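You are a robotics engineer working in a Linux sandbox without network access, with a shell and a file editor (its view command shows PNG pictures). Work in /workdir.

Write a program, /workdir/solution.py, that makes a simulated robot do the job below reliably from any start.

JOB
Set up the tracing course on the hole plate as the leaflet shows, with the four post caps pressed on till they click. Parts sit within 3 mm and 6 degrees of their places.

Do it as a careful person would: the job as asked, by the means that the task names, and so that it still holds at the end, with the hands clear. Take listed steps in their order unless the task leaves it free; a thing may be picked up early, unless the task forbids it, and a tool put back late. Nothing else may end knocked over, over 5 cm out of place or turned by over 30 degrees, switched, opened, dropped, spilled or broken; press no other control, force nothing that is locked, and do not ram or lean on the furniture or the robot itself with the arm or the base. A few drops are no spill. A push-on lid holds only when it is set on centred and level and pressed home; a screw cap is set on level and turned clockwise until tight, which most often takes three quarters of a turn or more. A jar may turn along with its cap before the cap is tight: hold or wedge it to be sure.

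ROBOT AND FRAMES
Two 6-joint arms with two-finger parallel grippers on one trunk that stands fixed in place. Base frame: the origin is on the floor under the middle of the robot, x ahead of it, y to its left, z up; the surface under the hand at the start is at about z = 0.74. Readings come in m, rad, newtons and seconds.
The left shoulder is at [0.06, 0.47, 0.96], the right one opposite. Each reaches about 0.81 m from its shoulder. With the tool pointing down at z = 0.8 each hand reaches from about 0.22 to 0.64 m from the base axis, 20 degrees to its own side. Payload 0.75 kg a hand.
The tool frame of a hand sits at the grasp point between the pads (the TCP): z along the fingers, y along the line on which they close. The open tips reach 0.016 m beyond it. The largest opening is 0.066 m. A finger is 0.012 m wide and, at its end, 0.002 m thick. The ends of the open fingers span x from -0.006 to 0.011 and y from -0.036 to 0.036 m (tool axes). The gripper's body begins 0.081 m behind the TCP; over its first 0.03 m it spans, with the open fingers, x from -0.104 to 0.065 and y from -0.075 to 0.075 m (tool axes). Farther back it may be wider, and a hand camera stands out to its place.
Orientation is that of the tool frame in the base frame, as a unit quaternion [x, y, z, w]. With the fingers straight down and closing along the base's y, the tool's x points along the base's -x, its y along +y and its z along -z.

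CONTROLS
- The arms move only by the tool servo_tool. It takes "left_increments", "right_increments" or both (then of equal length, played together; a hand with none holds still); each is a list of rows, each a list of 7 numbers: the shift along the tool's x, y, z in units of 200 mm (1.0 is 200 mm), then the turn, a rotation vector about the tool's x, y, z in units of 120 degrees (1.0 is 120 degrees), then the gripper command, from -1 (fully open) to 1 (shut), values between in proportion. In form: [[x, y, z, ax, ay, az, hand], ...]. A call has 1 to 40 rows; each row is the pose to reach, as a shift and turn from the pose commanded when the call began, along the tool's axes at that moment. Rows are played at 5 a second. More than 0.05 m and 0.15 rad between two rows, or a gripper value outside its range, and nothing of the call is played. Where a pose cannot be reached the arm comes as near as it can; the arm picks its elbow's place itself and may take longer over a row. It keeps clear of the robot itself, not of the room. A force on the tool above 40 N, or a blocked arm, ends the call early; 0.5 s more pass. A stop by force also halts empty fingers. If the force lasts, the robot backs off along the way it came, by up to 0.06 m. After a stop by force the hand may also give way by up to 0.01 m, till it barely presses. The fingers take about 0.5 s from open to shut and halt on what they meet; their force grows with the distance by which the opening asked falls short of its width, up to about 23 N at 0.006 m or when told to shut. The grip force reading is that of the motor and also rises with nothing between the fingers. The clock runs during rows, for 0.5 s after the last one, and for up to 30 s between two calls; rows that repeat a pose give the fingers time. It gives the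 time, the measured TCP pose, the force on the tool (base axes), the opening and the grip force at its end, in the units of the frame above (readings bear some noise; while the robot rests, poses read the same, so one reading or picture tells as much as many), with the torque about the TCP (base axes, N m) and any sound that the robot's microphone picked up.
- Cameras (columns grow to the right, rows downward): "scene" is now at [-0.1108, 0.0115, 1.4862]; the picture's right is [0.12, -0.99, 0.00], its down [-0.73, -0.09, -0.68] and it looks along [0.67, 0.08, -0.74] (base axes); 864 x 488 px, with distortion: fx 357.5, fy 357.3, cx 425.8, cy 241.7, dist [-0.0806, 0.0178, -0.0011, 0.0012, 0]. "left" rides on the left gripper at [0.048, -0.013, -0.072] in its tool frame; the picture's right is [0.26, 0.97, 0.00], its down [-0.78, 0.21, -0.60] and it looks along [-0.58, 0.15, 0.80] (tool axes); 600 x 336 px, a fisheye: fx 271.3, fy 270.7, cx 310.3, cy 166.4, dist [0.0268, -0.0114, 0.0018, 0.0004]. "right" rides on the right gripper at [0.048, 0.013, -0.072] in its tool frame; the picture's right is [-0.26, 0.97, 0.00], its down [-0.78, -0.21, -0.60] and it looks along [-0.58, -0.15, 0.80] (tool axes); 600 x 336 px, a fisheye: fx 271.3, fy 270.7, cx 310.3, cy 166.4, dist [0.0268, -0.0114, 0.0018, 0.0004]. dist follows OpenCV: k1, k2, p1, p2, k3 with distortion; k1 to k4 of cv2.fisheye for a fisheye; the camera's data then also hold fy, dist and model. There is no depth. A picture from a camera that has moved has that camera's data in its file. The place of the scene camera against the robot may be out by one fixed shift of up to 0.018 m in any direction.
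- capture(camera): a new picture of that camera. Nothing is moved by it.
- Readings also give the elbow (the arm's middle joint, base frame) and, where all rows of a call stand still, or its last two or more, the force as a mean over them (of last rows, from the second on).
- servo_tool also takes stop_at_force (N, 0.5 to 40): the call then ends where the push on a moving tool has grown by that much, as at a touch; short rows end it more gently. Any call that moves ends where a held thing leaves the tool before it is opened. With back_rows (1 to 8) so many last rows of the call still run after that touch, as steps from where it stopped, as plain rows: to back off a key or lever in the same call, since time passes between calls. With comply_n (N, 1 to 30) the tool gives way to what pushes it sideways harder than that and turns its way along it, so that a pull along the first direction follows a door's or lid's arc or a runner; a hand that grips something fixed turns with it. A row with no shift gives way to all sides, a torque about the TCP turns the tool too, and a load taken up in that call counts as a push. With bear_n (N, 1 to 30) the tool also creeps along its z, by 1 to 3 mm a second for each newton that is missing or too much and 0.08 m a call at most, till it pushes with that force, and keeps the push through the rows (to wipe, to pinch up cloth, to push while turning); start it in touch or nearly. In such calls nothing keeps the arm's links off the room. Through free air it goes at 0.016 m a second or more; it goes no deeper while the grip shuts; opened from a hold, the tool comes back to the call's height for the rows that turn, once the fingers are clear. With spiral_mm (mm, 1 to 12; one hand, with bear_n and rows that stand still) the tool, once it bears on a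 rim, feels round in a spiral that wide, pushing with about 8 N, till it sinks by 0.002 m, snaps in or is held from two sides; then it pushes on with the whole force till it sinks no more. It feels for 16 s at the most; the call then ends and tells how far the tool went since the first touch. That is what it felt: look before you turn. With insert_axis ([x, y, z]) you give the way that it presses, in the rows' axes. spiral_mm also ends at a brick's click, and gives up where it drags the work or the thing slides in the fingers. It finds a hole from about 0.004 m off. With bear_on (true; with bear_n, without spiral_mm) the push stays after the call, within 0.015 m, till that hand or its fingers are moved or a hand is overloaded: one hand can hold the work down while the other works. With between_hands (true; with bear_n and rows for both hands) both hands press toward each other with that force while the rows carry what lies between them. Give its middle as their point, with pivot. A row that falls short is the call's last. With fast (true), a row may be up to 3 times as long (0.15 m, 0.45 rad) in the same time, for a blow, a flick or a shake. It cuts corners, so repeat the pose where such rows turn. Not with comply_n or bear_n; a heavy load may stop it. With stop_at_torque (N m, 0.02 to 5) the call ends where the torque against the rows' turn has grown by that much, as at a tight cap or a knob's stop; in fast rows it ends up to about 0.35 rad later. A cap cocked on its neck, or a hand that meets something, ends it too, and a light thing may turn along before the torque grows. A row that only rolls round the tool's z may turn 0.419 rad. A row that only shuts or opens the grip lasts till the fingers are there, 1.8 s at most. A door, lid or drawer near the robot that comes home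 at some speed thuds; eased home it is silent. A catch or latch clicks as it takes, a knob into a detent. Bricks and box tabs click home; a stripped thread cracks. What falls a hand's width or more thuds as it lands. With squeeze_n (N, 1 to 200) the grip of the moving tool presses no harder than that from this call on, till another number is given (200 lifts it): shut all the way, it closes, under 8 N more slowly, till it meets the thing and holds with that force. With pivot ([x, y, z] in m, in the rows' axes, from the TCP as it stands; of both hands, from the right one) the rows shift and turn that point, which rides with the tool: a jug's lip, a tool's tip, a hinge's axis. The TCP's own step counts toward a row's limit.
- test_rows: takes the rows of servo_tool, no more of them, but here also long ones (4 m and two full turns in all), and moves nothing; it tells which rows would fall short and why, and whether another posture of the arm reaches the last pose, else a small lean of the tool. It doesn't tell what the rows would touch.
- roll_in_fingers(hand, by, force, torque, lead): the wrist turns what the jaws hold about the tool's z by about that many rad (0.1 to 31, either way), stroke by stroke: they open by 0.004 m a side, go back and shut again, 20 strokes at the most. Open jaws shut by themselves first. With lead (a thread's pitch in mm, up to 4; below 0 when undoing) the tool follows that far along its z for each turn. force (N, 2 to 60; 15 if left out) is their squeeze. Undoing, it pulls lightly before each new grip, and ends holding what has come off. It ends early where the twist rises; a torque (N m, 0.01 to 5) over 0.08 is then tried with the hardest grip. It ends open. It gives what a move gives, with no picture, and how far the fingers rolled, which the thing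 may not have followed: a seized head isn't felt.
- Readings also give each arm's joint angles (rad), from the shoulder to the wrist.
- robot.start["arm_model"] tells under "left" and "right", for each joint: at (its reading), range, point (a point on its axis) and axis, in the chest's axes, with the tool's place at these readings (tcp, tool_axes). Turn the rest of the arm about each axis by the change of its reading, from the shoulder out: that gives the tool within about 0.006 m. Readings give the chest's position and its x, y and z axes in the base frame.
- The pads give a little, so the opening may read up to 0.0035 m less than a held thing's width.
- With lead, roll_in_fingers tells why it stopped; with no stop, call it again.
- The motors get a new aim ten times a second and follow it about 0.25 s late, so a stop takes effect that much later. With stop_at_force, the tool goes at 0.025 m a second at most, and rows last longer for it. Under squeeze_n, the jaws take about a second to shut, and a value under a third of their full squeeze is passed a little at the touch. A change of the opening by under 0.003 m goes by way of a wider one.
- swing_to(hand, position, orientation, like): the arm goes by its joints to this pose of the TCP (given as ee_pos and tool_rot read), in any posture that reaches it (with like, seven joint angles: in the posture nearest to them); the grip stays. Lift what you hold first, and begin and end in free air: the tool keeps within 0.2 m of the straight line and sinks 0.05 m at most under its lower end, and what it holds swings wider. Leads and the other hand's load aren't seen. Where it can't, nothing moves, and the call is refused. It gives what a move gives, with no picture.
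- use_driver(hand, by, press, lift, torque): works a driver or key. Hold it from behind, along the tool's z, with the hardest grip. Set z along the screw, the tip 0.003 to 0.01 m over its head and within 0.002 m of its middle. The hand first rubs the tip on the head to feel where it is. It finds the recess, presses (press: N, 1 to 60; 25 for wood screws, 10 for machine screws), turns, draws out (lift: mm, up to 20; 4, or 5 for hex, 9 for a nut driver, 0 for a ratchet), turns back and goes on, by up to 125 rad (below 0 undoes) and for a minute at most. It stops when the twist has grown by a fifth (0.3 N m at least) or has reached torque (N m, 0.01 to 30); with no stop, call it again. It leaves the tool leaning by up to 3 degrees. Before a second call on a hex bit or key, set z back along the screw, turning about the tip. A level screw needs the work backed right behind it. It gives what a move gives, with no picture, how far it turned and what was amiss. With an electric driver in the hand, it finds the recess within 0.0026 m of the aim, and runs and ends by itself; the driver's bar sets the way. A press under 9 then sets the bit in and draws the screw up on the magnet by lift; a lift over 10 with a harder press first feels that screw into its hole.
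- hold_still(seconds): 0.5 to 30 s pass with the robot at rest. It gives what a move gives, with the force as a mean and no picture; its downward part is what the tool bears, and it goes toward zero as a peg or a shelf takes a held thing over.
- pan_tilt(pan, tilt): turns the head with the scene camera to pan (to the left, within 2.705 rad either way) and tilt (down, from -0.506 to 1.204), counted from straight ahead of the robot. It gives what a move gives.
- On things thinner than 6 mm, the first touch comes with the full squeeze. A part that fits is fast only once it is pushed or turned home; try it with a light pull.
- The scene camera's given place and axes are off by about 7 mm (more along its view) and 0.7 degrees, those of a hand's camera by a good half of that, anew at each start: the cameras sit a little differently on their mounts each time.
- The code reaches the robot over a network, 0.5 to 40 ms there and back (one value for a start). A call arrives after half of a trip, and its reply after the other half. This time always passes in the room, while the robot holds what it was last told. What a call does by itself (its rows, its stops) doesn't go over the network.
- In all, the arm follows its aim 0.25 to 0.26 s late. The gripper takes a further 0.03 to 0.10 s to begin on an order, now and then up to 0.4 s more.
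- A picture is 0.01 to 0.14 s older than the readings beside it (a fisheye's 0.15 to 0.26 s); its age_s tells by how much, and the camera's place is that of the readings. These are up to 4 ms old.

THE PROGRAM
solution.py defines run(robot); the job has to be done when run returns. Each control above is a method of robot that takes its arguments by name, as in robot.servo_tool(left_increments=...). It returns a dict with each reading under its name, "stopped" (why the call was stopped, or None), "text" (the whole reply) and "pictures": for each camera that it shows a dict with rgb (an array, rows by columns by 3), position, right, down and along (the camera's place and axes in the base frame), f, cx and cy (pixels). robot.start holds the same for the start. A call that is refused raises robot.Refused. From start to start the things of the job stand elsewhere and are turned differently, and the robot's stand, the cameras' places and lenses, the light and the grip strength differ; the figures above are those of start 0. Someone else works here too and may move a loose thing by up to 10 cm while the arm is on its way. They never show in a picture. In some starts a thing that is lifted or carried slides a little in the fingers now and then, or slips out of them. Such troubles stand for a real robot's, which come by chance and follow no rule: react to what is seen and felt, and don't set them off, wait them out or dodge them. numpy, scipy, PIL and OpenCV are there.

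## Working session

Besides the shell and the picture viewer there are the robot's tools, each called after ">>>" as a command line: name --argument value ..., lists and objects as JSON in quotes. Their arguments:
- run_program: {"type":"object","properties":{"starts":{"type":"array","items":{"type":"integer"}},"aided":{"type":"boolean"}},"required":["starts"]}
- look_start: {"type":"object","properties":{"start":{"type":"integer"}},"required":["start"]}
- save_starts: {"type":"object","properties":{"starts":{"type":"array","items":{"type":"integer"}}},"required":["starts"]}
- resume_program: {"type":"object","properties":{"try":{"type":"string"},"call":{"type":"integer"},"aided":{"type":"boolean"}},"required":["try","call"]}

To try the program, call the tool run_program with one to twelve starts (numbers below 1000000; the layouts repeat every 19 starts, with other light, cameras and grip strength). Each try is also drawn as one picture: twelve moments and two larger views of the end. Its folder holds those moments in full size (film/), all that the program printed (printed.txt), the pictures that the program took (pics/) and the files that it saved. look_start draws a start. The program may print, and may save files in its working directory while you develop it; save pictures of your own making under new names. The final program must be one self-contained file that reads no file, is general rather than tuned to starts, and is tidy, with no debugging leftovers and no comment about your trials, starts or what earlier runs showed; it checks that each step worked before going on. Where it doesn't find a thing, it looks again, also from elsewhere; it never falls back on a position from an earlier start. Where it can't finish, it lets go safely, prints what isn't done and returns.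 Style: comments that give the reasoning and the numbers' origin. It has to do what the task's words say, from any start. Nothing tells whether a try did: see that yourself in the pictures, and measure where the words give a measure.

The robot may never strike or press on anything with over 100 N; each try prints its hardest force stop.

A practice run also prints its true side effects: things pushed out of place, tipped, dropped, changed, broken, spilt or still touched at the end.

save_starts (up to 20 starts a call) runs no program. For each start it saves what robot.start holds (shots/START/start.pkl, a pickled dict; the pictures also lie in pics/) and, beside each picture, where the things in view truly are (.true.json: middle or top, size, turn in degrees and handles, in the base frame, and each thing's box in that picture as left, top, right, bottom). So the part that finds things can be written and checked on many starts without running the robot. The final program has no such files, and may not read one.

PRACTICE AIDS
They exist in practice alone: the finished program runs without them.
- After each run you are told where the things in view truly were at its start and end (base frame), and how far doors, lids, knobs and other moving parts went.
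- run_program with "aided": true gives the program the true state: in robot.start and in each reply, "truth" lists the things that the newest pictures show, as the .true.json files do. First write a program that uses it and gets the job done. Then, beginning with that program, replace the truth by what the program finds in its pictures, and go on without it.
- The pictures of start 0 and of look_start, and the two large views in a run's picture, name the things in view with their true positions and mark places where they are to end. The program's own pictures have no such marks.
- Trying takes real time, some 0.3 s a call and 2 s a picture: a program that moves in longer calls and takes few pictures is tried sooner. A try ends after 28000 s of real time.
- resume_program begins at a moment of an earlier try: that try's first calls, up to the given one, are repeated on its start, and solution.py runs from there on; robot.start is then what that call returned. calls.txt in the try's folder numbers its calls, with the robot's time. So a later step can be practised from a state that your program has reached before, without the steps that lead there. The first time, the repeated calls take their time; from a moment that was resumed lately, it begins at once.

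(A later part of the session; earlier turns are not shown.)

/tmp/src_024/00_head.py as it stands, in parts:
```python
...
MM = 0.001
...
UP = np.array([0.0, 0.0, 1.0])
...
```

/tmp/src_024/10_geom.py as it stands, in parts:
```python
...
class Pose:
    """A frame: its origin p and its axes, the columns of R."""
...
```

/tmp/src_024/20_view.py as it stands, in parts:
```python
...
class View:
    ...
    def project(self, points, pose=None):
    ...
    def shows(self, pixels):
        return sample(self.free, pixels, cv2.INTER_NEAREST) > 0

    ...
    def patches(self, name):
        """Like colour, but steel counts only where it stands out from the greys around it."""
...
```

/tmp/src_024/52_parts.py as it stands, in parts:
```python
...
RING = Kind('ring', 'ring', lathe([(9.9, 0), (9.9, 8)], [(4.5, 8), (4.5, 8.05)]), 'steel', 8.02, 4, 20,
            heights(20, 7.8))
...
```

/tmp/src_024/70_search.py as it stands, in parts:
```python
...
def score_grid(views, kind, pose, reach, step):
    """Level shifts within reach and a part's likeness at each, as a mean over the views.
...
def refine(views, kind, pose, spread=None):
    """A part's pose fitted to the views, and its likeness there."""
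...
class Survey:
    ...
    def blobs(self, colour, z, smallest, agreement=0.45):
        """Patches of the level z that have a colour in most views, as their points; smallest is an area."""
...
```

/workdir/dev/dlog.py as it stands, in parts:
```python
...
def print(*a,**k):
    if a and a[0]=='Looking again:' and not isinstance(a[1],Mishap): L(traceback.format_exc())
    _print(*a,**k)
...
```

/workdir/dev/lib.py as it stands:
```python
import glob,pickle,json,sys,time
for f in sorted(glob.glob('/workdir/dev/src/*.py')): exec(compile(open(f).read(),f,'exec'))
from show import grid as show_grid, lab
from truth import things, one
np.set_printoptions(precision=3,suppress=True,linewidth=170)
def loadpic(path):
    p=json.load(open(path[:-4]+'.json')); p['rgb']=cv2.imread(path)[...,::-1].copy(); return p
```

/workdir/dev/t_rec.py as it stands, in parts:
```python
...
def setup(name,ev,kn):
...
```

>>> run_program --starts '[76,77,78,80,82,84,85,88,89,90]'

```text
start 76: the program ran to its end; ended at 1280 s after 1026 calls; force stops 0; side effects: none; picture: runs/024_start76/film.png
truly, at the start (base frame, m): hole plate middle [0.464, 0.018, 0.753], turned 0.0 degrees; start cone middle [0.308, -0.071, 0.769], turned 83.0 degrees; gauge ball middle [0.63, -0.031, 0.773], turned -4.0 degrees; teach point middle [0.398, -0.438, 0.775], turned -128.0 degrees; finish cone middle [0.561, -0.129, 0.769], turned 91.0 degrees; course post middle [0.554, -0.207, 0.784], turned -93.0 degrees; course post middle [0.551, -0.257, 0.784], turned -93.0 degrees; course post middle [0.549, -0.307, 0.784], turned -93.0 degrees; course post middle [0.546, -0.357, 0.784], turned -93.0 degrees; wave contour middle [0.601, 0.249, 0.801], turned -97.0 degrees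; zigzag contour middle [0.492, 0.262, 0.803], turned -97.0 degrees; arch contour middle [0.547, 0.256, 0.806], turned -97.0 degrees; spacer ring middle [0.429, 0.305, 0.766], turned -97.0 degrees; spacer ring middle [0.421, 0.236, 0.766], turned -97.0 degrees; post cap middle [0.394, -0.198, 0.771], turned -93.0 degrees; post cap middle [0.392, -0.248, 0.771], turned -93.0 degrees
truly, at the end (base frame, m): hole plate middle [0.464, 0.018, 0.753], turned 0.0 degrees; start cone middle [0.364, -0.002, 0.777], turned 82.0 degrees; gauge ball middle [0.484, 0.038, 0.781], turned -4.0 degrees; teach point middle [0.444, -0.002, 0.783], turned -98.0 degrees; finish cone middle [0.564, 0.037, 0.777], turned 150.0 degrees; course post middle [0.524, -0.042, 0.784], turned -114.0 degrees; course post middle [0.524, 0.078, 0.784], turned -99.0 degrees; course post middle [0.404, -0.042, 0.784], turned -95.0 degrees; course post middle [0.404, 0.078, 0.784], turned -56.0 degrees; wave contour middle [0.464, -0.042, 0.823], turned 1.0 degrees; zigzag contour middle [0.464, 0.078, 0.825], turned 0.0 degrees; arch contour middle [0.404, 0.017, 0.836], turned -91.0 degrees; spacer ring middle [0.524, 0.077, 0.804], turned -84.0 degrees; spacer ring middle [0.524, -0.042, 0.804], turned -43.0 degrees; post cap middle [0.524, -0.042, 0.818], turned -123.0 degrees; post cap middle [0.524, 0.078, 0.818], turned -64.0 degrees
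The course is set up.

start 77: the program ran to its end; ended at 1157 s after 913 calls; force stops 0; side effects: none; picture: runs/024_start77/film.png
truly, at the start (base frame, m): hole plate middle [0.437, -0.061, 0.753], turned -7.0 degrees; start cone middle [0.327, -0.219, 0.769], turned 90.0 degrees; gauge ball middle [0.315, -0.325, 0.75], turned 93.0 degrees; teach point middle [0.655, -0.474, 0.775], turned 63.0 degrees; finish cone middle [0.533, -0.25, 0.769], turned -160.0 degrees; course post middle [0.571, -0.307, 0.784], turned -88.0 degrees; course post middle [0.573, -0.357, 0.784], turned -88.0 degrees; course post middle [0.575, -0.407, 0.784], turned -88.0 degrees; course post middle [0.577, -0.457, 0.784], turned -88.0 degrees; wave contour middle [0.581, 0.175, 0.801], turned -90.0 degrees; zigzag contour middle [0.471, 0.176, 0.803], turned -90.0 degrees; arch contour middle [0.526, 0.175, 0.806], turned -90.0 degrees; spacer ring middle [0.403, 0.211, 0.766], turned -90.0 degrees; spacer ring middle [0.403, 0.141, 0.766], turned -90.0 degrees; post cap middle [0.412, -0.313, 0.771], turned -88.0 degrees; post cap middle [0.414, -0.363, 0.771], turned -88.0 degrees
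truly, at the end (base frame, m): hole plate middle [0.437, -0.061, 0.753], turned -7.0 degrees; start cone middle [0.335, -0.069, 0.777], turned 107.0 degrees; gauge ball middle [0.459, -0.044, 0.781], turned -59.0 degrees; teach point middle [0.415, -0.079, 0.783], turned 96.0 degrees; finish cone middle [0.538, -0.053, 0.777], turned -149.0 degrees; course post middle [0.504, -0.008, 0.784], turned -24.0 degrees; course post middle [0.384, 0.005, 0.784], turned -14.0 degrees; course post middle [0.489, -0.128, 0.784], turned -19.0 degrees; course post middle [0.37, -0.114, 0.784], turned -39.0 degrees; wave contour middle [0.43, -0.121, 0.823], turned -7.0 degrees; zigzag contour middle [0.444, -0.001, 0.825], turned -6.0 degrees; arch contour middle [0.377, -0.054, 0.836], turned -97.0 degrees; spacer ring middle [0.489, -0.127, 0.804], turned -6.0 degrees; spacer ring middle [0.504, -0.008, 0.804], turned 97.0 degrees; post cap middle [0.504, -0.008, 0.818], turned -136.0 degrees; post cap middle [0.384, 0.005, 0.818], turned 25.0 degrees
The course is set up.

start 78: the program ran to its end; ended at 1400 s after 1089 calls; force stops 0; side effects: none; picture: runs/024_start78/film.png
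truly, at the start (base frame, m): hole plate middle [0.481, 0.005, 0.753], turned -98.0 degrees; start cone middle [0.63, -0.185, 0.769], turned -139.0 degrees; gauge ball middle [0.641, -0.12, 0.773], turned 104.0 degrees; teach point middle [0.417, -0.404, 0.775], turned -93.0 degrees; finish cone middle [0.331, -0.178, 0.769], turned -169.0 degrees; course post middle [0.565, -0.205, 0.784], turned -90.0 degrees; course post middle [0.565, -0.255, 0.784], turned -90.0 degrees; course post middle [0.565, -0.305, 0.784], turned -90.0 degrees; course post middle [0.565, -0.355, 0.784], turned -90.0 degrees; wave contour middle [0.53, 0.269, 0.801], turned -88.0 degrees; zigzag contour middle [0.421, 0.266, 0.803], turned -88.0 degrees; arch contour middle [0.475, 0.268, 0.806], turned -88.0 degrees; spacer ring middle [0.352, 0.299, 0.766], turned -88.0 degrees; spacer ring middle [0.354, 0.229, 0.766], turned -88.0 degrees; post cap middle [0.405, -0.205, 0.771], turned -90.0 degrees; post cap middle [0.405, -0.255, 0.771], turned -90.0 degrees
truly, at the end (base frame, m): hole plate middle [0.481, 0.005, 0.753], turned -98.0 degrees; start cone middle [0.474, 0.106, 0.777], turned -165.0 degrees; gauge ball middle [0.498, -0.018, 0.781], turned 127.0 degrees; teach point middle [0.464, 0.027, 0.783], turned -10.0 degrees; finish cone middle [0.487, -0.097, 0.777], turned -175.0 degrees; course post middle [0.548, 0.056, 0.784], turned -87.0 degrees; course post middle [0.532, -0.063, 0.784], turned -108.0 degrees; course post middle [0.413, -0.047, 0.784], turned -27.0 degrees; course post middle [0.429, 0.072, 0.784], turned -48.0 degrees; wave contour middle [0.421, 0.012, 0.823], turned -97.0 degrees; zigzag contour middle [0.54, -0.003, 0.825], turned 83.0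 degrees; arch contour middle [0.489, 0.064, 0.836], turned -8.0 degrees; spacer ring middle [0.532, -0.063, 0.804], turned -138.0 degrees; spacer ring middle [0.377, 0.128, 0.744], turned -97.0 degrees; post cap middle [0.405, -0.205, 0.771], turned -90.0 degrees; post cap middle [0.404, -0.255, 0.771], turned -90.0 degrees
Looking again: the ring is not where it was
Looking again: no ring is to be seen
Looking again: no ring is to be seen
Looking again: no ring is to be seen
Looking again: no ring is to be seen
Looking again: no ring is to be seen
Looking again: no ring is to be seen
Looking again: no ring is to be seen
Not done: ring at E1, cap at B1, cap at E1, cap at B4, cap at E4

start 80: the program ran to its end; ended at 1266 s after 972 calls; force stops 0; side effects: none; picture: runs/024_start80/film.png
truly, at the start (base frame, m): hole plate middle [0.464, -0.009, 0.753], turned -10.0 degrees; start cone middle [0.289, -0.144, 0.769], turned -146.0 degrees; gauge ball middle [0.509, -0.501, 0.773], turned 47.0 degrees; teach point middle [0.436, -0.484, 0.775], turned -153.0 degrees; finish cone middle [0.268, -0.367, 0.75], turned -87.0 degrees; course post middle [0.539, -0.197, 0.784], turned -90.0 degrees; course post middle [0.539, -0.247, 0.784], turned -90.0 degrees; course post middle [0.54, -0.297, 0.784], turned -90.0 degrees; course post middle [0.54, -0.347, 0.784], turned -90.0 degrees; wave contour middle [0.497, 0.231, 0.801], turned -111.0 degrees; zigzag contour middle [0.394, 0.269, 0.803], turned -111.0 degrees; arch contour middle [0.445, 0.25, 0.806], turned -111.0 degrees; spacer ring middle [0.343, 0.326, 0.766], turned -111.0 degrees; spacer ring middle [0.318, 0.261, 0.766], turned -111.0 degrees; post cap middle [0.379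, -0.198, 0.771], turned -90.0 degrees; post cap middle [0.379, -0.248, 0.771], turned -90.0 degrees
truly, at the end (base frame, m): hole plate middle [0.464, -0.009, 0.753], turned -10.0 degrees; start cone middle [0.362, -0.011, 0.777], turned -127.0 degrees; gauge ball middle [0.487, 0.007, 0.781], turned 76.0 degrees; teach point middle [0.441, -0.025, 0.783], turned -103.0 degrees; finish cone middle [0.566, -0.008, 0.777], turned 39.0 degrees; course post middle [0.534, 0.039, 0.784], turned -62.0 degrees; course post middle [0.416, 0.061, 0.784], turned -21.0 degrees; course post middle [0.394, -0.057, 0.784], turned -50.0 degrees; wave contour middle [0.453, -0.068, 0.823], turned -10.0 degrees; zigzag contour middle [0.475, 0.049, 0.825], turned -10.0 degrees; arch contour middle [0.405, 0.002, 0.836], turned -101.0 degrees; spacer ring middle [0.534, 0.038, 0.804], turned -122.0 degrees; post cap middle [0.534, 0.039, 0.818], turned -14.0 degrees; post cap middle [0.512, -0.079, 0.818], turned -100.0 degrees; post cap middle [0.416, 0.061, 0.818], turned -50.0 degrees; post cap middle [0.394, -0.057, 0.818], turned -68.0 degrees
The course is set up.

start 82: the program ran to its end; ended at 1074 s after 878 calls; force stops 0; side effects: none; picture: runs/024_start82/film.png
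truly, at the start (base frame, m): hole plate middle [0.393, -0.107, 0.753], turned 97.0 degrees; start cone middle [0.511, -0.524, 0.769], turned 75.0 degrees; gauge ball middle [0.532, -0.241, 0.773], turned -161.0 degrees; teach point middle [0.293, -0.422, 0.775], turned 57.0 degrees; finish cone middle [0.427, -0.542, 0.769], turned -163.0 degrees; course post middle [0.515, -0.305, 0.784], turned -90.0 degrees; course post middle [0.515, -0.355, 0.784], turned -90.0 degrees; course post middle [0.515, -0.405, 0.784], turned -90.0 degrees; course post middle [0.515, -0.455, 0.784], turned -90.0 degrees; wave contour middle [0.575, 0.182, 0.801], turned -85.0 degrees; zigzag contour middle [0.465, 0.172, 0.803], turned -85.0 degrees; arch contour middle [0.52, 0.177, 0.806], turned -85.0 degrees; spacer ring middle [0.394, 0.2, 0.766], turned -85.0 degrees; spacer ring middle [0.401, 0.13, 0.766], turned -85.0 degrees; post cap middle [0.369, -0.317, 0.771], turned 125.0 degrees; post cap middle [0.355, -0.355, 0.771], turned -90.0 degrees
truly, at the end (base frame, m): hole plate middle [0.393, -0.107, 0.753], turned 97.0 degrees; start cone middle [0.424, -0.205, 0.777], turned 123.0 degrees; gauge ball middle [0.371, -0.09, 0.781], turned -114.0 degrees; teach point middle [0.415, -0.125, 0.783], turned 154.0 degrees; finish cone middle [0.362, -0.01, 0.777], turned -95.0 degrees; course post middle [0.446, -0.041, 0.784], turned -103.0 degrees; course post middle [0.459, -0.16, 0.784], turned -112.0 degrees; course post middle [0.326, -0.055, 0.784], turned -15.0 degrees; course post middle [0.34, -0.174, 0.784], turned -50.0 degrees; wave contour middle [0.453, -0.101, 0.823], turned -84.0 degrees; zigzag contour middle [0.333, -0.114, 0.825], turned -84.0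 degrees; arch contour middle [0.4, -0.167, 0.836], turned -173.0 degrees; spacer ring middle [0.327, -0.055, 0.804], turned -118.0 degrees; spacer ring middle [0.446, -0.041, 0.804], turned -98.0 degrees; post cap middle [0.446, -0.041, 0.818], turned 173.0 degrees; post cap middle [0.459, -0.16, 0.818], turned -132.0 degrees
The course is set up.

start 84: the program ran to its end; ended at 1313 s after 997 calls; force stops 0; side effects: none; picture: runs/024_start84/film.png
truly, at the start (base frame, m): hole plate middle [0.505, -0.009, 0.753], turned 88.0 degrees; start cone middle [0.646, -0.127, 0.769], turned -141.0 degrees; gauge ball middle [0.636, -0.014, 0.773], turned -178.0 degrees; teach point middle [0.323, -0.144, 0.775], turned 20.0 degrees; finish cone middle [0.649, -0.174, 0.769], turned -89.0 degrees; course post middle [0.574, -0.219, 0.784], turned -94.0 degrees; course post middle [0.57, -0.269, 0.784], turned -94.0 degrees; course post middle [0.567, -0.318, 0.784], turned -94.0 degrees; course post middle [0.563, -0.368, 0.784], turned -94.0 degrees; wave contour middle [0.612, 0.256, 0.801], turned -90.0 degrees; zigzag contour middle [0.502, 0.257, 0.803], turned -90.0 degrees; arch contour middle [0.557, 0.256, 0.806], turned -90.0 degrees; spacer ring middle [0.434, 0.292, 0.766], turned -90.0 degrees; spacer ring middle [0.433, 0.222, 0.766], turned -90.0 degrees; post cap middle [0.414, -0.207, 0.771], turned -94.0 degrees; post cap middle [0.411, -0.257, 0.771], turned -94.0 degrees
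truly, at the end (base frame, m): hole plate middle [0.505, -0.009, 0.753], turned 88.0 degrees; start cone middle [0.521, -0.11, 0.777], turned -112.0 degrees; gauge ball middle [0.486, 0.012, 0.781], turned 140.0 degrees; teach point middle [0.524, -0.03, 0.783], turned 17.0 degrees; finish cone middle [0.488, 0.091, 0.777], turned -31.0 degrees; course post middle [0.567, 0.049, 0.784], turned -81.0 degrees; course post middle [0.563, -0.071, 0.784], turned -36.0 degrees; course post middle [0.447, 0.053, 0.784], turned -30.0 degrees; course post middle [0.443, -0.067, 0.784], turned -58.0 degrees; wave contour middle [0.565, -0.011, 0.823], turned -92.0 degrees; zigzag contour middle [0.445, -0.007, 0.825], turned -92.0 degrees; arch contour middle [0.503, -0.069, 0.836], turned 178.0 degrees; spacer ring middle [0.447, 0.053, 0.804], turned -136.0 degrees; spacer ring middle [0.567, 0.049, 0.804], turned -102.0 degrees; post cap middle [0.567, 0.049, 0.818], turned -56.0 degrees; post cap middle [0.563, -0.071, 0.818], turned 154.0 degrees
The course is set up.

start 85: the program ran to its end; ended at 1333 s after 1025 calls; force stops 0; side effects: none; picture: runs/024_start85/film.png
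truly, at the start (base frame, m): hole plate middle [0.491, 0.02, 0.753], turned -92.0 degrees; start cone middle [0.65, 0.077, 0.769], turned -132.0 degrees; gauge ball middle [0.319, -0.074, 0.773], turned -10.0 degrees; teach point middle [0.542, -0.405, 0.775], turned 10.0 degrees; finish cone middle [0.346, -0.479, 0.769], turned -142.0 degrees; course post middle [0.565, -0.205, 0.784], turned -90.0 degrees; course post middle [0.565, -0.255, 0.784], turned -90.0 degrees; course post middle [0.565, -0.305, 0.784], turned -90.0 degrees; course post middle [0.565, -0.355, 0.784], turned -90.0 degrees; wave contour middle [0.559, 0.271, 0.801], turned -95.0 degrees; zigzag contour middle [0.45, 0.281, 0.803], turned -95.0 degrees; arch contour middle [0.505, 0.276, 0.806], turned -95.0 degrees; spacer ring middle [0.385, 0.322, 0.766], turned -95.0 degrees; spacer ring middle [0.379, 0.252, 0.766], turned -95.0 degrees; post cap middle [0.405, -0.205, 0.771], turned -90.0 degrees; post cap middle [0.405, -0.255, 0.771], turned -90.0 degrees
truly, at the end (base frame, m): hole plate middle [0.491, 0.02, 0.753], turned -92.0 degrees; start cone middle [0.475, 0.12, 0.777], turned -55.0 degrees; gauge ball middle [0.51, -0.001, 0.781], turned 17.0 degrees; teach point middle [0.472, 0.041, 0.783], turned -25.0 degrees; finish cone middle [0.508, -0.081, 0.777], turned -105.0 degrees; course post middle [0.549, -0.042, 0.784], turned -125.0 degrees; course post middle [0.553, 0.077, 0.784], turned -87.0 degrees; course post middle [0.429, -0.038, 0.784], turned -103.0 degrees; course post middle [0.433, 0.082, 0.784], turned -39.0 degrees; wave contour middle [0.43, 0.022, 0.823], turned -92.0 degrees; zigzag contour middle [0.55, 0.017, 0.825], turned 88.0 degrees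; arch contour middle [0.493, 0.079, 0.836], turned -2.0 degrees; spacer ring middle [0.428, -0.038, 0.804], turned 30.0 degrees; spacer ring middle [0.548, -0.042, 0.804], turned -138.0 degrees; post cap middle [0.549, -0.042, 0.818], turned -103.0 degrees; post cap middle [0.553, 0.077, 0.818], turned -102.0 degrees
The course is set up.

start 88: the program ran to its end; ended at 1217 s after 953 calls; force stops 0; side effects: none; picture: runs/024_start88/film.png
truly, at the start (base frame, m): hole plate middle [0.438, 0.007, 0.753], turned 31.0 degrees; start cone middle [0.659, -0.273, 0.769], turned -97.0 degrees; gauge ball middle [0.343, -0.207, 0.773], turned -138.0 degrees; teach point middle [0.541, -0.161, 0.775], turned -115.0 degrees; finish cone middle [0.358, -0.463, 0.769], turned 105.0 degrees; course post middle [0.565, -0.205, 0.784], turned -90.0 degrees; course post middle [0.565, -0.255, 0.784], turned -90.0 degrees; course post middle [0.565, -0.305, 0.784], turned -90.0 degrees; course post middle [0.565, -0.355, 0.784], turned -90.0 degrees; wave contour middle [0.555, 0.279, 0.801], turned -89.0 degrees; zigzag contour middle [0.445, 0.277, 0.803], turned -89.0 degrees; arch contour middle [0.5, 0.278, 0.806], turned -89.0 degrees; spacer ring middle [0.376, 0.311, 0.766], turned -89.0 degrees; spacer ring middle [0.378, 0.241, 0.766], turned -89.0 degrees; post cap middle [0.405, -0.205, 0.771], turned -90.0 degrees; post cap middle [0.405, -0.255, 0.771], turned -90.0 degrees
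truly, at the end (base frame, m): hole plate middle [0.438, 0.007, 0.753], turned 31.0 degrees; start cone middle [0.362, -0.061, 0.777], turned -68.0 degrees; gauge ball middle [0.445, 0.035, 0.781], turned -108.0 degrees; teach point middle [0.431, -0.02, 0.783], turned -145.0 degrees; finish cone middle [0.514, 0.075, 0.777], turned -95.0 degrees; course post middle [0.52, -0.014, 0.784], turned -25.0 degrees; course post middle [0.459, 0.089, 0.784], turned -57.0 degrees; course post middle [0.356, 0.028, 0.784], turned -87.0 degrees; course post middle [0.417, -0.075, 0.784], turned -48.0 degrees; wave contour middle [0.468, -0.045, 0.823], turned 30.0 degrees; zigzag contour middle [0.407, 0.059, 0.825], turned 31.0 degrees; arch contour middle [0.387, -0.024, 0.836], turned -59.0 degrees; spacer ring middle [0.459, 0.089, 0.804], turned -57.0 degrees; spacer ring middle [0.52, -0.014, 0.804], turned 32.0 degrees; post cap middle [0.52, -0.014, 0.818], turned -89.0 degrees; post cap middle [0.459, 0.089, 0.818], turned -20.0 degrees
The course is set up.

start 89: the program ran to its end; ended at 1176 s after 912 calls; force stops 0; side effects: none; picture: runs/024_start89/film.png
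truly, at the start (base frame, m): hole plate middle [0.448, -0.079, 0.753], turned -87.0 degrees; start cone middle [0.297, -0.106, 0.769], turned -105.0 degrees; gauge ball middle [0.31, 0.042, 0.773], turned 103.0 degrees; teach point middle [0.594, -0.33, 0.775], turned 88.0 degrees; finish cone middle [0.578, -0.042, 0.769], turned -19.0 degrees; course post middle [0.515, -0.255, 0.784], turned -90.0 degrees; course post middle [0.515, -0.305, 0.784], turned -90.0 degrees; course post middle [0.515, -0.355, 0.784], turned -90.0 degrees; course post middle [0.515, -0.405, 0.784], turned -90.0 degrees; wave contour middle [0.473, 0.231, 0.801], turned -88.0 degrees; zigzag contour middle [0.363, 0.226, 0.803], turned -88.0 degrees; arch contour middle [0.418, 0.229, 0.806], turned -88.0 degrees; spacer ring middle [0.294, 0.259, 0.766], turned -88.0 degrees; spacer ring middle [0.297, 0.189, 0.766], turned -88.0 degrees; post cap middle [0.355, -0.255, 0.771], turned -90.0 degrees; post cap middle [0.355, -0.305, 0.771], turned -90.0 degrees
truly, at the end (base frame, m): hole plate middle [0.448, -0.079, 0.753], turned -87.0 degrees; start cone middle [0.422, 0.02, 0.777], turned -111.0 degrees; gauge ball middle [0.469, -0.097, 0.781], turned 77.0 degrees; teach point middle [0.427, -0.06, 0.783], turned 62.0 degrees; finish cone middle [0.474, -0.177, 0.777], turned -34.0 degrees; course post middle [0.504, -0.016, 0.784], turned -119.0 degrees; course post middle [0.511, -0.135, 0.784], turned -105.0 degrees; course post middle [0.385, -0.022, 0.784], turned -98.0 degrees; course post middle [0.391, -0.142, 0.784], turned -53.0 degrees; wave contour middle [0.388, -0.082, 0.823], turned -86.0 degrees; zigzag contour middle [0.508, -0.075, 0.825], turned 94.0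 degrees; arch contour middle [0.445, -0.018, 0.836], turned 3.0 degrees; spacer ring middle [0.392, -0.142, 0.804], turned -124.0 degrees; spacer ring middle [0.512, -0.135, 0.804], turned -86.0 degrees; post cap middle [0.504, -0.016, 0.818], turned -175.0 degrees; post cap middle [0.511, -0.135, 0.818], turned -56.0 degrees
The course is set up.

start 90: the program ran to its end; ended at 1265 s after 967 calls; force stops 0; side effects: none; picture: runs/024_start90/film.png
truly, at the start (base frame, m): hole plate middle [0.442, -0.054, 0.753], turned 72.0 degrees; start cone middle [0.625, -0.149, 0.769], turned -78.0 degrees; gauge ball middle [0.632, -0.072, 0.773], turned -87.0 degrees; teach point middle [0.654, -0.211, 0.775], turned -139.0 degrees; finish cone middle [0.339, -0.326, 0.769], turned 109.0 degrees; course post middle [0.575, -0.261, 0.784], turned -91.0 degrees; course post middle [0.574, -0.311, 0.784], turned -91.0 degrees; course post middle [0.574, -0.361, 0.784], turned -91.0 degrees; course post middle [0.573, -0.411, 0.784], turned -91.0 degrees; wave contour middle [0.588, 0.217, 0.801], turned -89.0 degrees; zigzag contour middle [0.478, 0.215, 0.803], turned -89.0 degrees; arch contour middle [0.533, 0.216, 0.806], turned -89.0 degrees; spacer ring middle [0.409, 0.249, 0.766], turned -89.0 degrees; spacer ring middle [0.41, 0.179, 0.766], turned -89.0 degrees; post cap middle [0.415, -0.259, 0.771], turned -91.0 degrees; post cap middle [0.414, -0.309, 0.771], turned -91.0 degrees
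truly, at the end (base frame, m): hole plate middle [0.442, -0.054, 0.753], turned 72.0 degrees; start cone middle [0.43, -0.155, 0.777], turned -65.0 degrees; gauge ball middle [0.429, -0.029, 0.781], turned -65.0 degrees; teach point middle [0.455, -0.079, 0.783], turned -96.0 degrees; finish cone middle [0.454, 0.048, 0.777], turned 102.0 degrees; course post middle [0.518, -0.015, 0.784], turned -29.0 degrees; course post middle [0.403, 0.022, 0.784], turned -74.0 degrees; course post middle [0.481, -0.129, 0.784], turned -17.0 degrees; course post middle [0.367, -0.092, 0.784], turned -51.0 degrees; wave contour middle [0.499, -0.073, 0.823], turned -108.0 degrees; zigzag contour middle [0.385, -0.035, 0.825], turned -108.0 degrees; arch contour middle [0.424, -0.11, 0.836], turned 162.0 degrees; spacer ring middle [0.403, 0.023, 0.804], turned -148.0 degrees; spacer ring middle [0.517, -0.015, 0.804], turned -108.0 degrees; post cap middle [0.518, -0.015, 0.818], turned -57.0 degrees; post cap middle [0.403, 0.022, 0.818], turned -48.0 degrees
The course is set up.
```

```bash
cd /workdir/dev; grep -n "MISHAP\|^survey\|^t=.*ring" ../runs/024_start78/log.txt | cut -c1-220 | head -30; cat rv.py; cat t_rec.py; for d in ../runs/024_start*; do echo $d $(grep -c snap $d/log.txt) $(grep -c "MISHAP" $d/log.txt) $(grep -c "feel False" $d/log.txt) $(grep -c thud $d/log.txt); done
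```

```text
7:survey #32 plate [484.8   9.8 762. ] -96.8 front 0.288 back 0.667 boards [([441.9, 271.7], 2), ([493.0, -275.6], 1)]
162:t=744 stage ring left tilt 10 turn 0 pad [0.  0.  7.8] cost 0.3 from [356 234 762] to [332  64 740] q [ 38  22 122   1  27  -2] [57 39 94 -2 38  8] open [34. 34.]
169:t=559 ring at E4 right tilt 15 turn 0 pad [0.  0.  7.8] cost 1.7 from [333  64 740] to [537 -57 800] q [63 55 61 -1 49  4] [42 58 43 -2 64  9] open [34. 34.]
172:!! MISHAP the ring is not where it was
177:survey #134 plate [484.8   9.7 762. ] -96.9 front 0.285 back 0.619 boards [([441.4, 272.8], 2), ([492.7, -275.5], 1)]
179:t=852 stage ring left tilt 10 turn 0 pad [0.  0.  7.8] cost 0.3 from [353 304 762] to [330  64 740] q [ 29  17 131   0  22  -1] [57 39 94 -2 38  8] open [34. 34.]
186:t=907 ring at E4 right tilt 15 turn 0 pad [0.  0.  7.8] cost 2.3 from [330  65 740] to [537 -57 800] q [64 55 61 -1 49  4] [42 58 43 -2 64  9] open [34. 34.]
198:!! MISHAP no ring is to be seen
203:survey #159 plate [484.9   9.3 762. ] -96.9 front 0.288 back 0.619 boards [([441.8, 271.6], 2), ([492.3, -275.4], 1)]
205:!! MISHAP no ring is to be seen
210:survey #175 plate [484.7   9.5 762. ] -96.8 front 0.288 back 0.618 boards [([441.8, 272.0], 2), ([492.1, -275.8], 1)]
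212:!! MISHAP no ring is to be seen
217:survey #191 plate [485.1   9.4 762. ] -96.8 front 0.288 back 0.619 boards [([441.9, 272.1], 2), ([492.4, -275.4], 1)]
219:!! MISHAP no ring is to be seen
224:survey #207 plate [484.5  10.  762. ] -97.0 front 0.285 back 0.619 boards [([441.5, 272.9], 2), ([492.5, -275.5], 1)]
226:!! MISHAP no ring is to be seen
231:survey #223 plate [484.7   9.2 762. ] -96.9 front 0.288 back 0.619 boards [([441.7, 271.5], 2), ([492.4, -275.3], 1)]
233:!! MISHAP no ring is to be seen
238:survey #239 plate [484.9   9.3 762. ] -96.8 front 0.288 back 0.619 boards [([441.6, 272.1], 2), ([492.4, -275.7], 1)]
240:!! MISHAP no ring is to be seen
from lib import *
KINDS={k.name:k for k in (START_CONE,FINISH_CONE,BALL,TEACH,ZIGZAG,WAVE,ARCH,POST,RING,CAP)}
def loadrun(name):
    return pickle.load(open((glob.glob(f'/workdir/runs/{name}/out.pkl')+glob.glob(f'/workdir/runs/{name}*/out.pkl'))[0],'rb'))
def mkview(s):
    pic=dict(s['pic'],rgb=cv2.imdecode(s['pic']['rgb'],1)[...,::-1]); v=View(pic,Pose(*s['cam']),s['white'])
    v.free[cv2.dilate(paint(v,fingers(s['gap']),Pose(*s['tool'])),disc(4))>0]=0; return v
def draw(d,n,plate=None,crop=None,sc=1):
    s=d['shots'][n]; v=mkview(s); im=np.clip(v.rgb[...,::-1]*1.1,0,255).astype(np.uint8)
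    if sc!=1: im=cv2.resize(im,None,fx=sc,fy=sc,interpolation=cv2.INTER_CUBIC)
    im=np.ascontiguousarray(im); P=lambda p:tuple(((p+0.5)*sc-0.5).round().astype(int).tolist())
    for k,new,old in s['fits']:
        for p in outline(v,shape_at(KINDS[k],Pose(*new)),Pose(*new),6/sc)[1]: cv2.circle(im,P(p),1 if sc>1 else 0,(255,0,255),-1)
    if plate is not None:
        for p in v.project(plate.to_world(HOLE_POINTS)): cv2.circle(im,P(p),1,(0,255,0),-1)
    if crop: im=im[crop[1]*sc:crop[3]*sc,crop[0]*sc:crop[2]*sc]
    return lab(im,f"{n} {s['tag']}")
if __name__=='__main__':
    d=loadrun(sys.argv[1]); ns=[int(a) for a in sys.argv[2:] if a.isdigit()]
    pl=lambda n:Pose(*([e for e in d['events'] if e['n']<=n] or d['events'])[-1]['plate']) if 'p' in sys.argv and d['events'] else None
    if 'z' in sys.argv: show_grid([draw(d,n,pl(n),(170,20,430,300),2) for n in ns],3)
    else: show_grid([draw(d,n,pl(n),(40,0,560,336)) for n in ns],3)
from rv import *
def setup(name,ev,kn):
    d=loadrun(name); e=d['events'][int(ev)]
    views=[mkview(s) for s in d['shots'][e['n']-16:e['n']]]
    b=Bench(Pose(*e['plate'])); sv=Survey(views,b,[]); b.boards=sv.boards(); b.front=sv.front_edge()
    kind=[k for k in KINDS.values() if k.name.startswith(kn)][0]
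    for p in e['parts']:
        if p[2] is not None or p[0]!=kind.name:
            P=Part(KINDS[p[0]],Pose(*p[1])); P.step=None if p[2] is None else COURSE[p[2]]; b.parts.append(P)
    return d,views,b,sv,kind
def show(legs):
    return None if not legs else ' | '.join('%s t%.0f u%.0f pad%s c%.1f to%s%s'%(l.side[0],l.grip.tilt/DEG,heading(np.cross(l.grip.pose.R[:,1],UP))/DEG,(l.grip.pad/MM)[[0,2]].round(),l.cost-LEG_COST,(l.target.p/MM).round(),'' if is_upright(l.target) else 'L') for l in legs)
if __name__=='__main__':
  for name in sys.argv[1:]:
    d,views,b,sv,kind=setup(*name.split(':')); t0=time.time()
    print(name,'patches',[((m/MM).round(),l,round(r,3)) for m,l,r in sv.patches(kind)])
    F=sv.find(kind,b.parts,1); b.parts+=F; b.complete()
    print('  %.0fs'%(time.time()-t0),[((p.middle/MM).round(),p.pose.R[2].round(2),round(refine(views,kind,p.pose)[1],2)) for p in F],flush=True)
    if F:
        t0=time.time(); step=[s for s in COURSE if s.kind is kind and s not in [p.step for p in b.parts]][0]
        print('  ',show(Planner(b,{s:Calibration(s,x) for s,x in d['cal'].items()},F[0]).route(b.place(step))),'%.0fs'%(time.time()-t0))
../runs/024_start76 4 0 0 0
../runs/024_start77 4 0 1 0
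../runs/024_start78 0 8 0 0
../runs/024_start80 4 0 0 0
../runs/024_start82 4 0 0 0
../runs/024_start84 4 0 0 0
../runs/024_start85 4 0 0 0
../runs/024_start88 4 0 0 0
../runs/024_start89 4 0 0 0
../runs/024_start90 4 0 0 0
```

View /workdir/runs/024_start78/film.png

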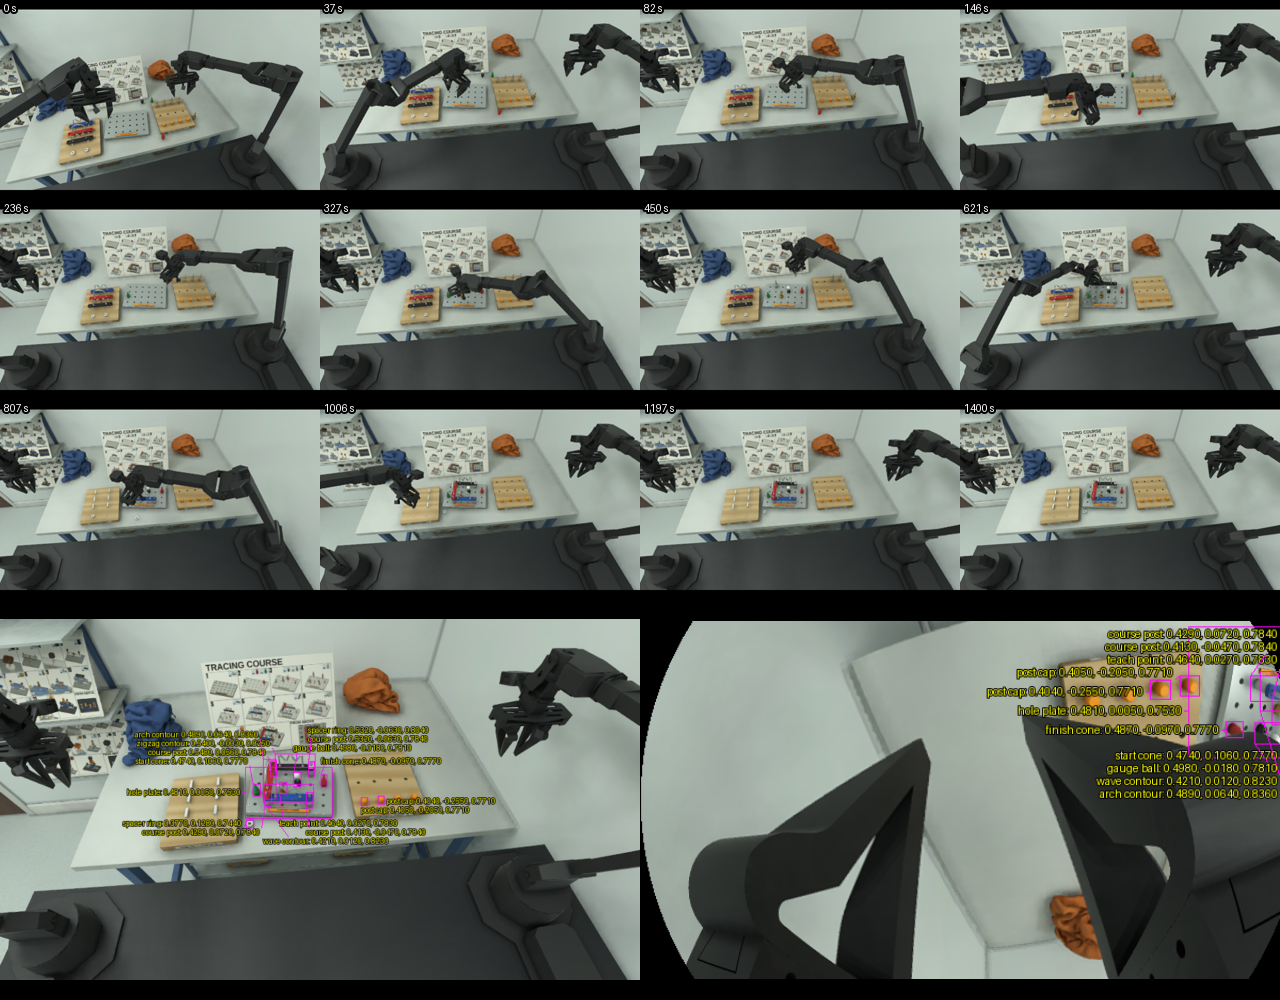

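```bash
cd /workdir/dev; sed -n 160,178p ../runs/024_start78/log.txt | cut -c1-200; cat > /tmp/v.py <<'E'
import sys; sys.path.append('/workdir/dev')
from t_rec import *
d,views,b,sv,kind=setup('024_start78',2,'ring')
P=Pose([0.381,0.131,0.74])
ims=[]
for v in views:
    px=v.project(P.p+0.004*UP)
    if 30<px[0]<570 and 10<px[1]<326 and v.shows(px[None])[0]:
        x,y=px.astype(int); im=np.clip(v.rgb[...,::-1],0,255).astype(np.uint8)
        im=cv2.copyMakeBorder(im,50,50,50,50,0)[y:y+100,x:x+100]
        pm=cv2.copyMakeBorder(v.patches('steel'),50,50,50,50,0)[y:y+100,x:x+100]
        ims.append(np.hstack([cv2.resize(im,None,fx=3,fy=3,interpolation=cv2.INTER_CUBIC),cv2.resize(np.uint8(np.dstack([pm]*3)*255),None,fx=3,fy=3)]))
        sh,sc=score_grid([v],RING,P,0.008,1*MM); print(np.linalg.norm(v.pose.p-P.p).round(2),(sh[sc.argmax()]/MM).round(),sc.max().round(2))
show_grid(ims[:8],2)
print([((m/MM).round(),l,round(r,3)) for m,l,r in sv.patches(kind)])
print([(len(p),(p.mean(0)/MM).round(),(np.ptp(p,axis=0)/MM).round()) for p in sv.blobs('steel',0.752,1e-4) if np.linalg.norm(p-P.p,axis=1).min()<0.03])
print(refine(views,RING,P)[1])
E
python3 /tmp/v.py
```

```text
    #111 seat [ 0.3 -0.2 -0.7] holes 7 nb [-0.1 -0.3 -0.2]
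    #111 check True [0.5 0.1 0. ]
t=744 stage ring left tilt 10 turn 0 pad [0.  0.  7.8] cost 0.3 from [356 234 762] to [332  64 740] q [ 38  22 122   1  27  -2] [57 39 94 -2 38  8] open [34. 34.]
    #112 spot [-0.7 -0.8  0. ] [0. 0. 0.] 0.84
    #113 spot [-0.1 -0.7 -0.5] [0. 0. 0.] 0.81
    #114 inhand [ 1.2 -0.1 -1.4] [ 0.2 -0.2  0. ] 0.67 gap 18.8
      press aim [ 0.   0.  -2.5] got [ 1.4 -0.2 -1.6] sink 0.0 rot [0.3 0.  0.1] F [-5  6 12] 0.0,-1.2,1.7|1 0.5,-1.6,1.0|1 0.5,-1.6,0.8|2 0.7,-1.3,0.8|2 0.7,-1.2,0.9|7
    #115 spot [ 0.6 -0.4  0. ] [0. 0. 0.] 0.81
    #115 check True [ 0.6 -0.4  0. ]
t=559 ring at E4 right tilt 15 turn 0 pad [0.  0.  7.8] cost 1.7 from [333  64 740] to [537 -57 800] q [63 55 61 -1 49  4] [42 58 43 -2 64  9] open [34. 34.]
    #116 spot [-0.7  0.2  0. ] [0. 0. 0.] 0.76
    #117 spot [-0.3 -2.3 -0. ] [0. 0. 0.] 0.09
!! MISHAP the ring is not where it was
    #123 plate (array([-0.1, -0.2]), -0.03, 2)
    #124 plate (array([-0. , -0.4]), -0.12, 5)
    #122 plate (array([0.6, 0.2]), 0.02, 3)
    #131 plate (array([ 0.4, -1.2]), -0.07, 2)
survey #134 plate [484.8   9.7 762. ] -96.9 front 0.285 back 0.619 boards [([441.4, 272.8], 2), ([492.7, -275.5], 1)]
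    ring [353, 304, 761]; cap [414, -302, 761]; cap [414, -352, 761]; cap [412, -251, 762]; cap [412, -201, 762]
0.34 [1. 1. 0.] 0.71
0.27 [1. 2. 0.] 0.77
0.27 [-2.  1.  0.] 0.77
0.3 [-1.  1.  0.] 0.79
[(array([ 187., -355.,  752.]), 0.74, 0.013), (array([ 241., -177.,  752.]), 0.74, 0.023), (array([263.,  19., 752.]), 0.74, 0.008), (array([278., -95., 752.]), 0.74, 0.012), (array([269., 302., 752.]), 0.74, 0.012), (array([ 285., -402.,  752.]), 0.74, 0.012), (array([ 286., -159.,  752.]), 0.74, 0.015), (array([ 295., -457.,  752.]), 0.74, 0.009), (array([ 291., -308.,  752.]), 0.74, 0.01), (array([ 288., -241.,  752.]), 0.74, 0.027), (array([290., -34., 752.]), 0.74, 0.025), (array([ 550., -641.,  752.]), 0.74, 0.008), (array([ 625., -607.,  752.]), 0.74, 0.012), (array([ 662., -607.,  752.]), 0.74, 0.009), (array([ 745., -267.,  752.]), 0.74, 0.012), (array([418., 312., 771.]), 0.762, 0.012), (array([422., 230., 771.]), 0.762, 0.012), (array([456., -42., 771.]), 0.762, 0.008), (array([474., 314., 771.]), 0.762, 0.012), (array([477., 231., 771.]), 0.762, 0.012), (array([529., 316., 771.]), 0.762, 0.013), (array([532., 234., 771.]), 0.762, 0.012), (array([548., 104., 771.]), 0.762, 0.009), (array([ 580., -377.,  771.]), 0.762, 0.016), (array([ 617., -351.,  771.]), 0.762, 0.021)]
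[(18148, array([568.,  38., 752.]), array([515., 710.,   0.]))]
0.7736379663428613
```

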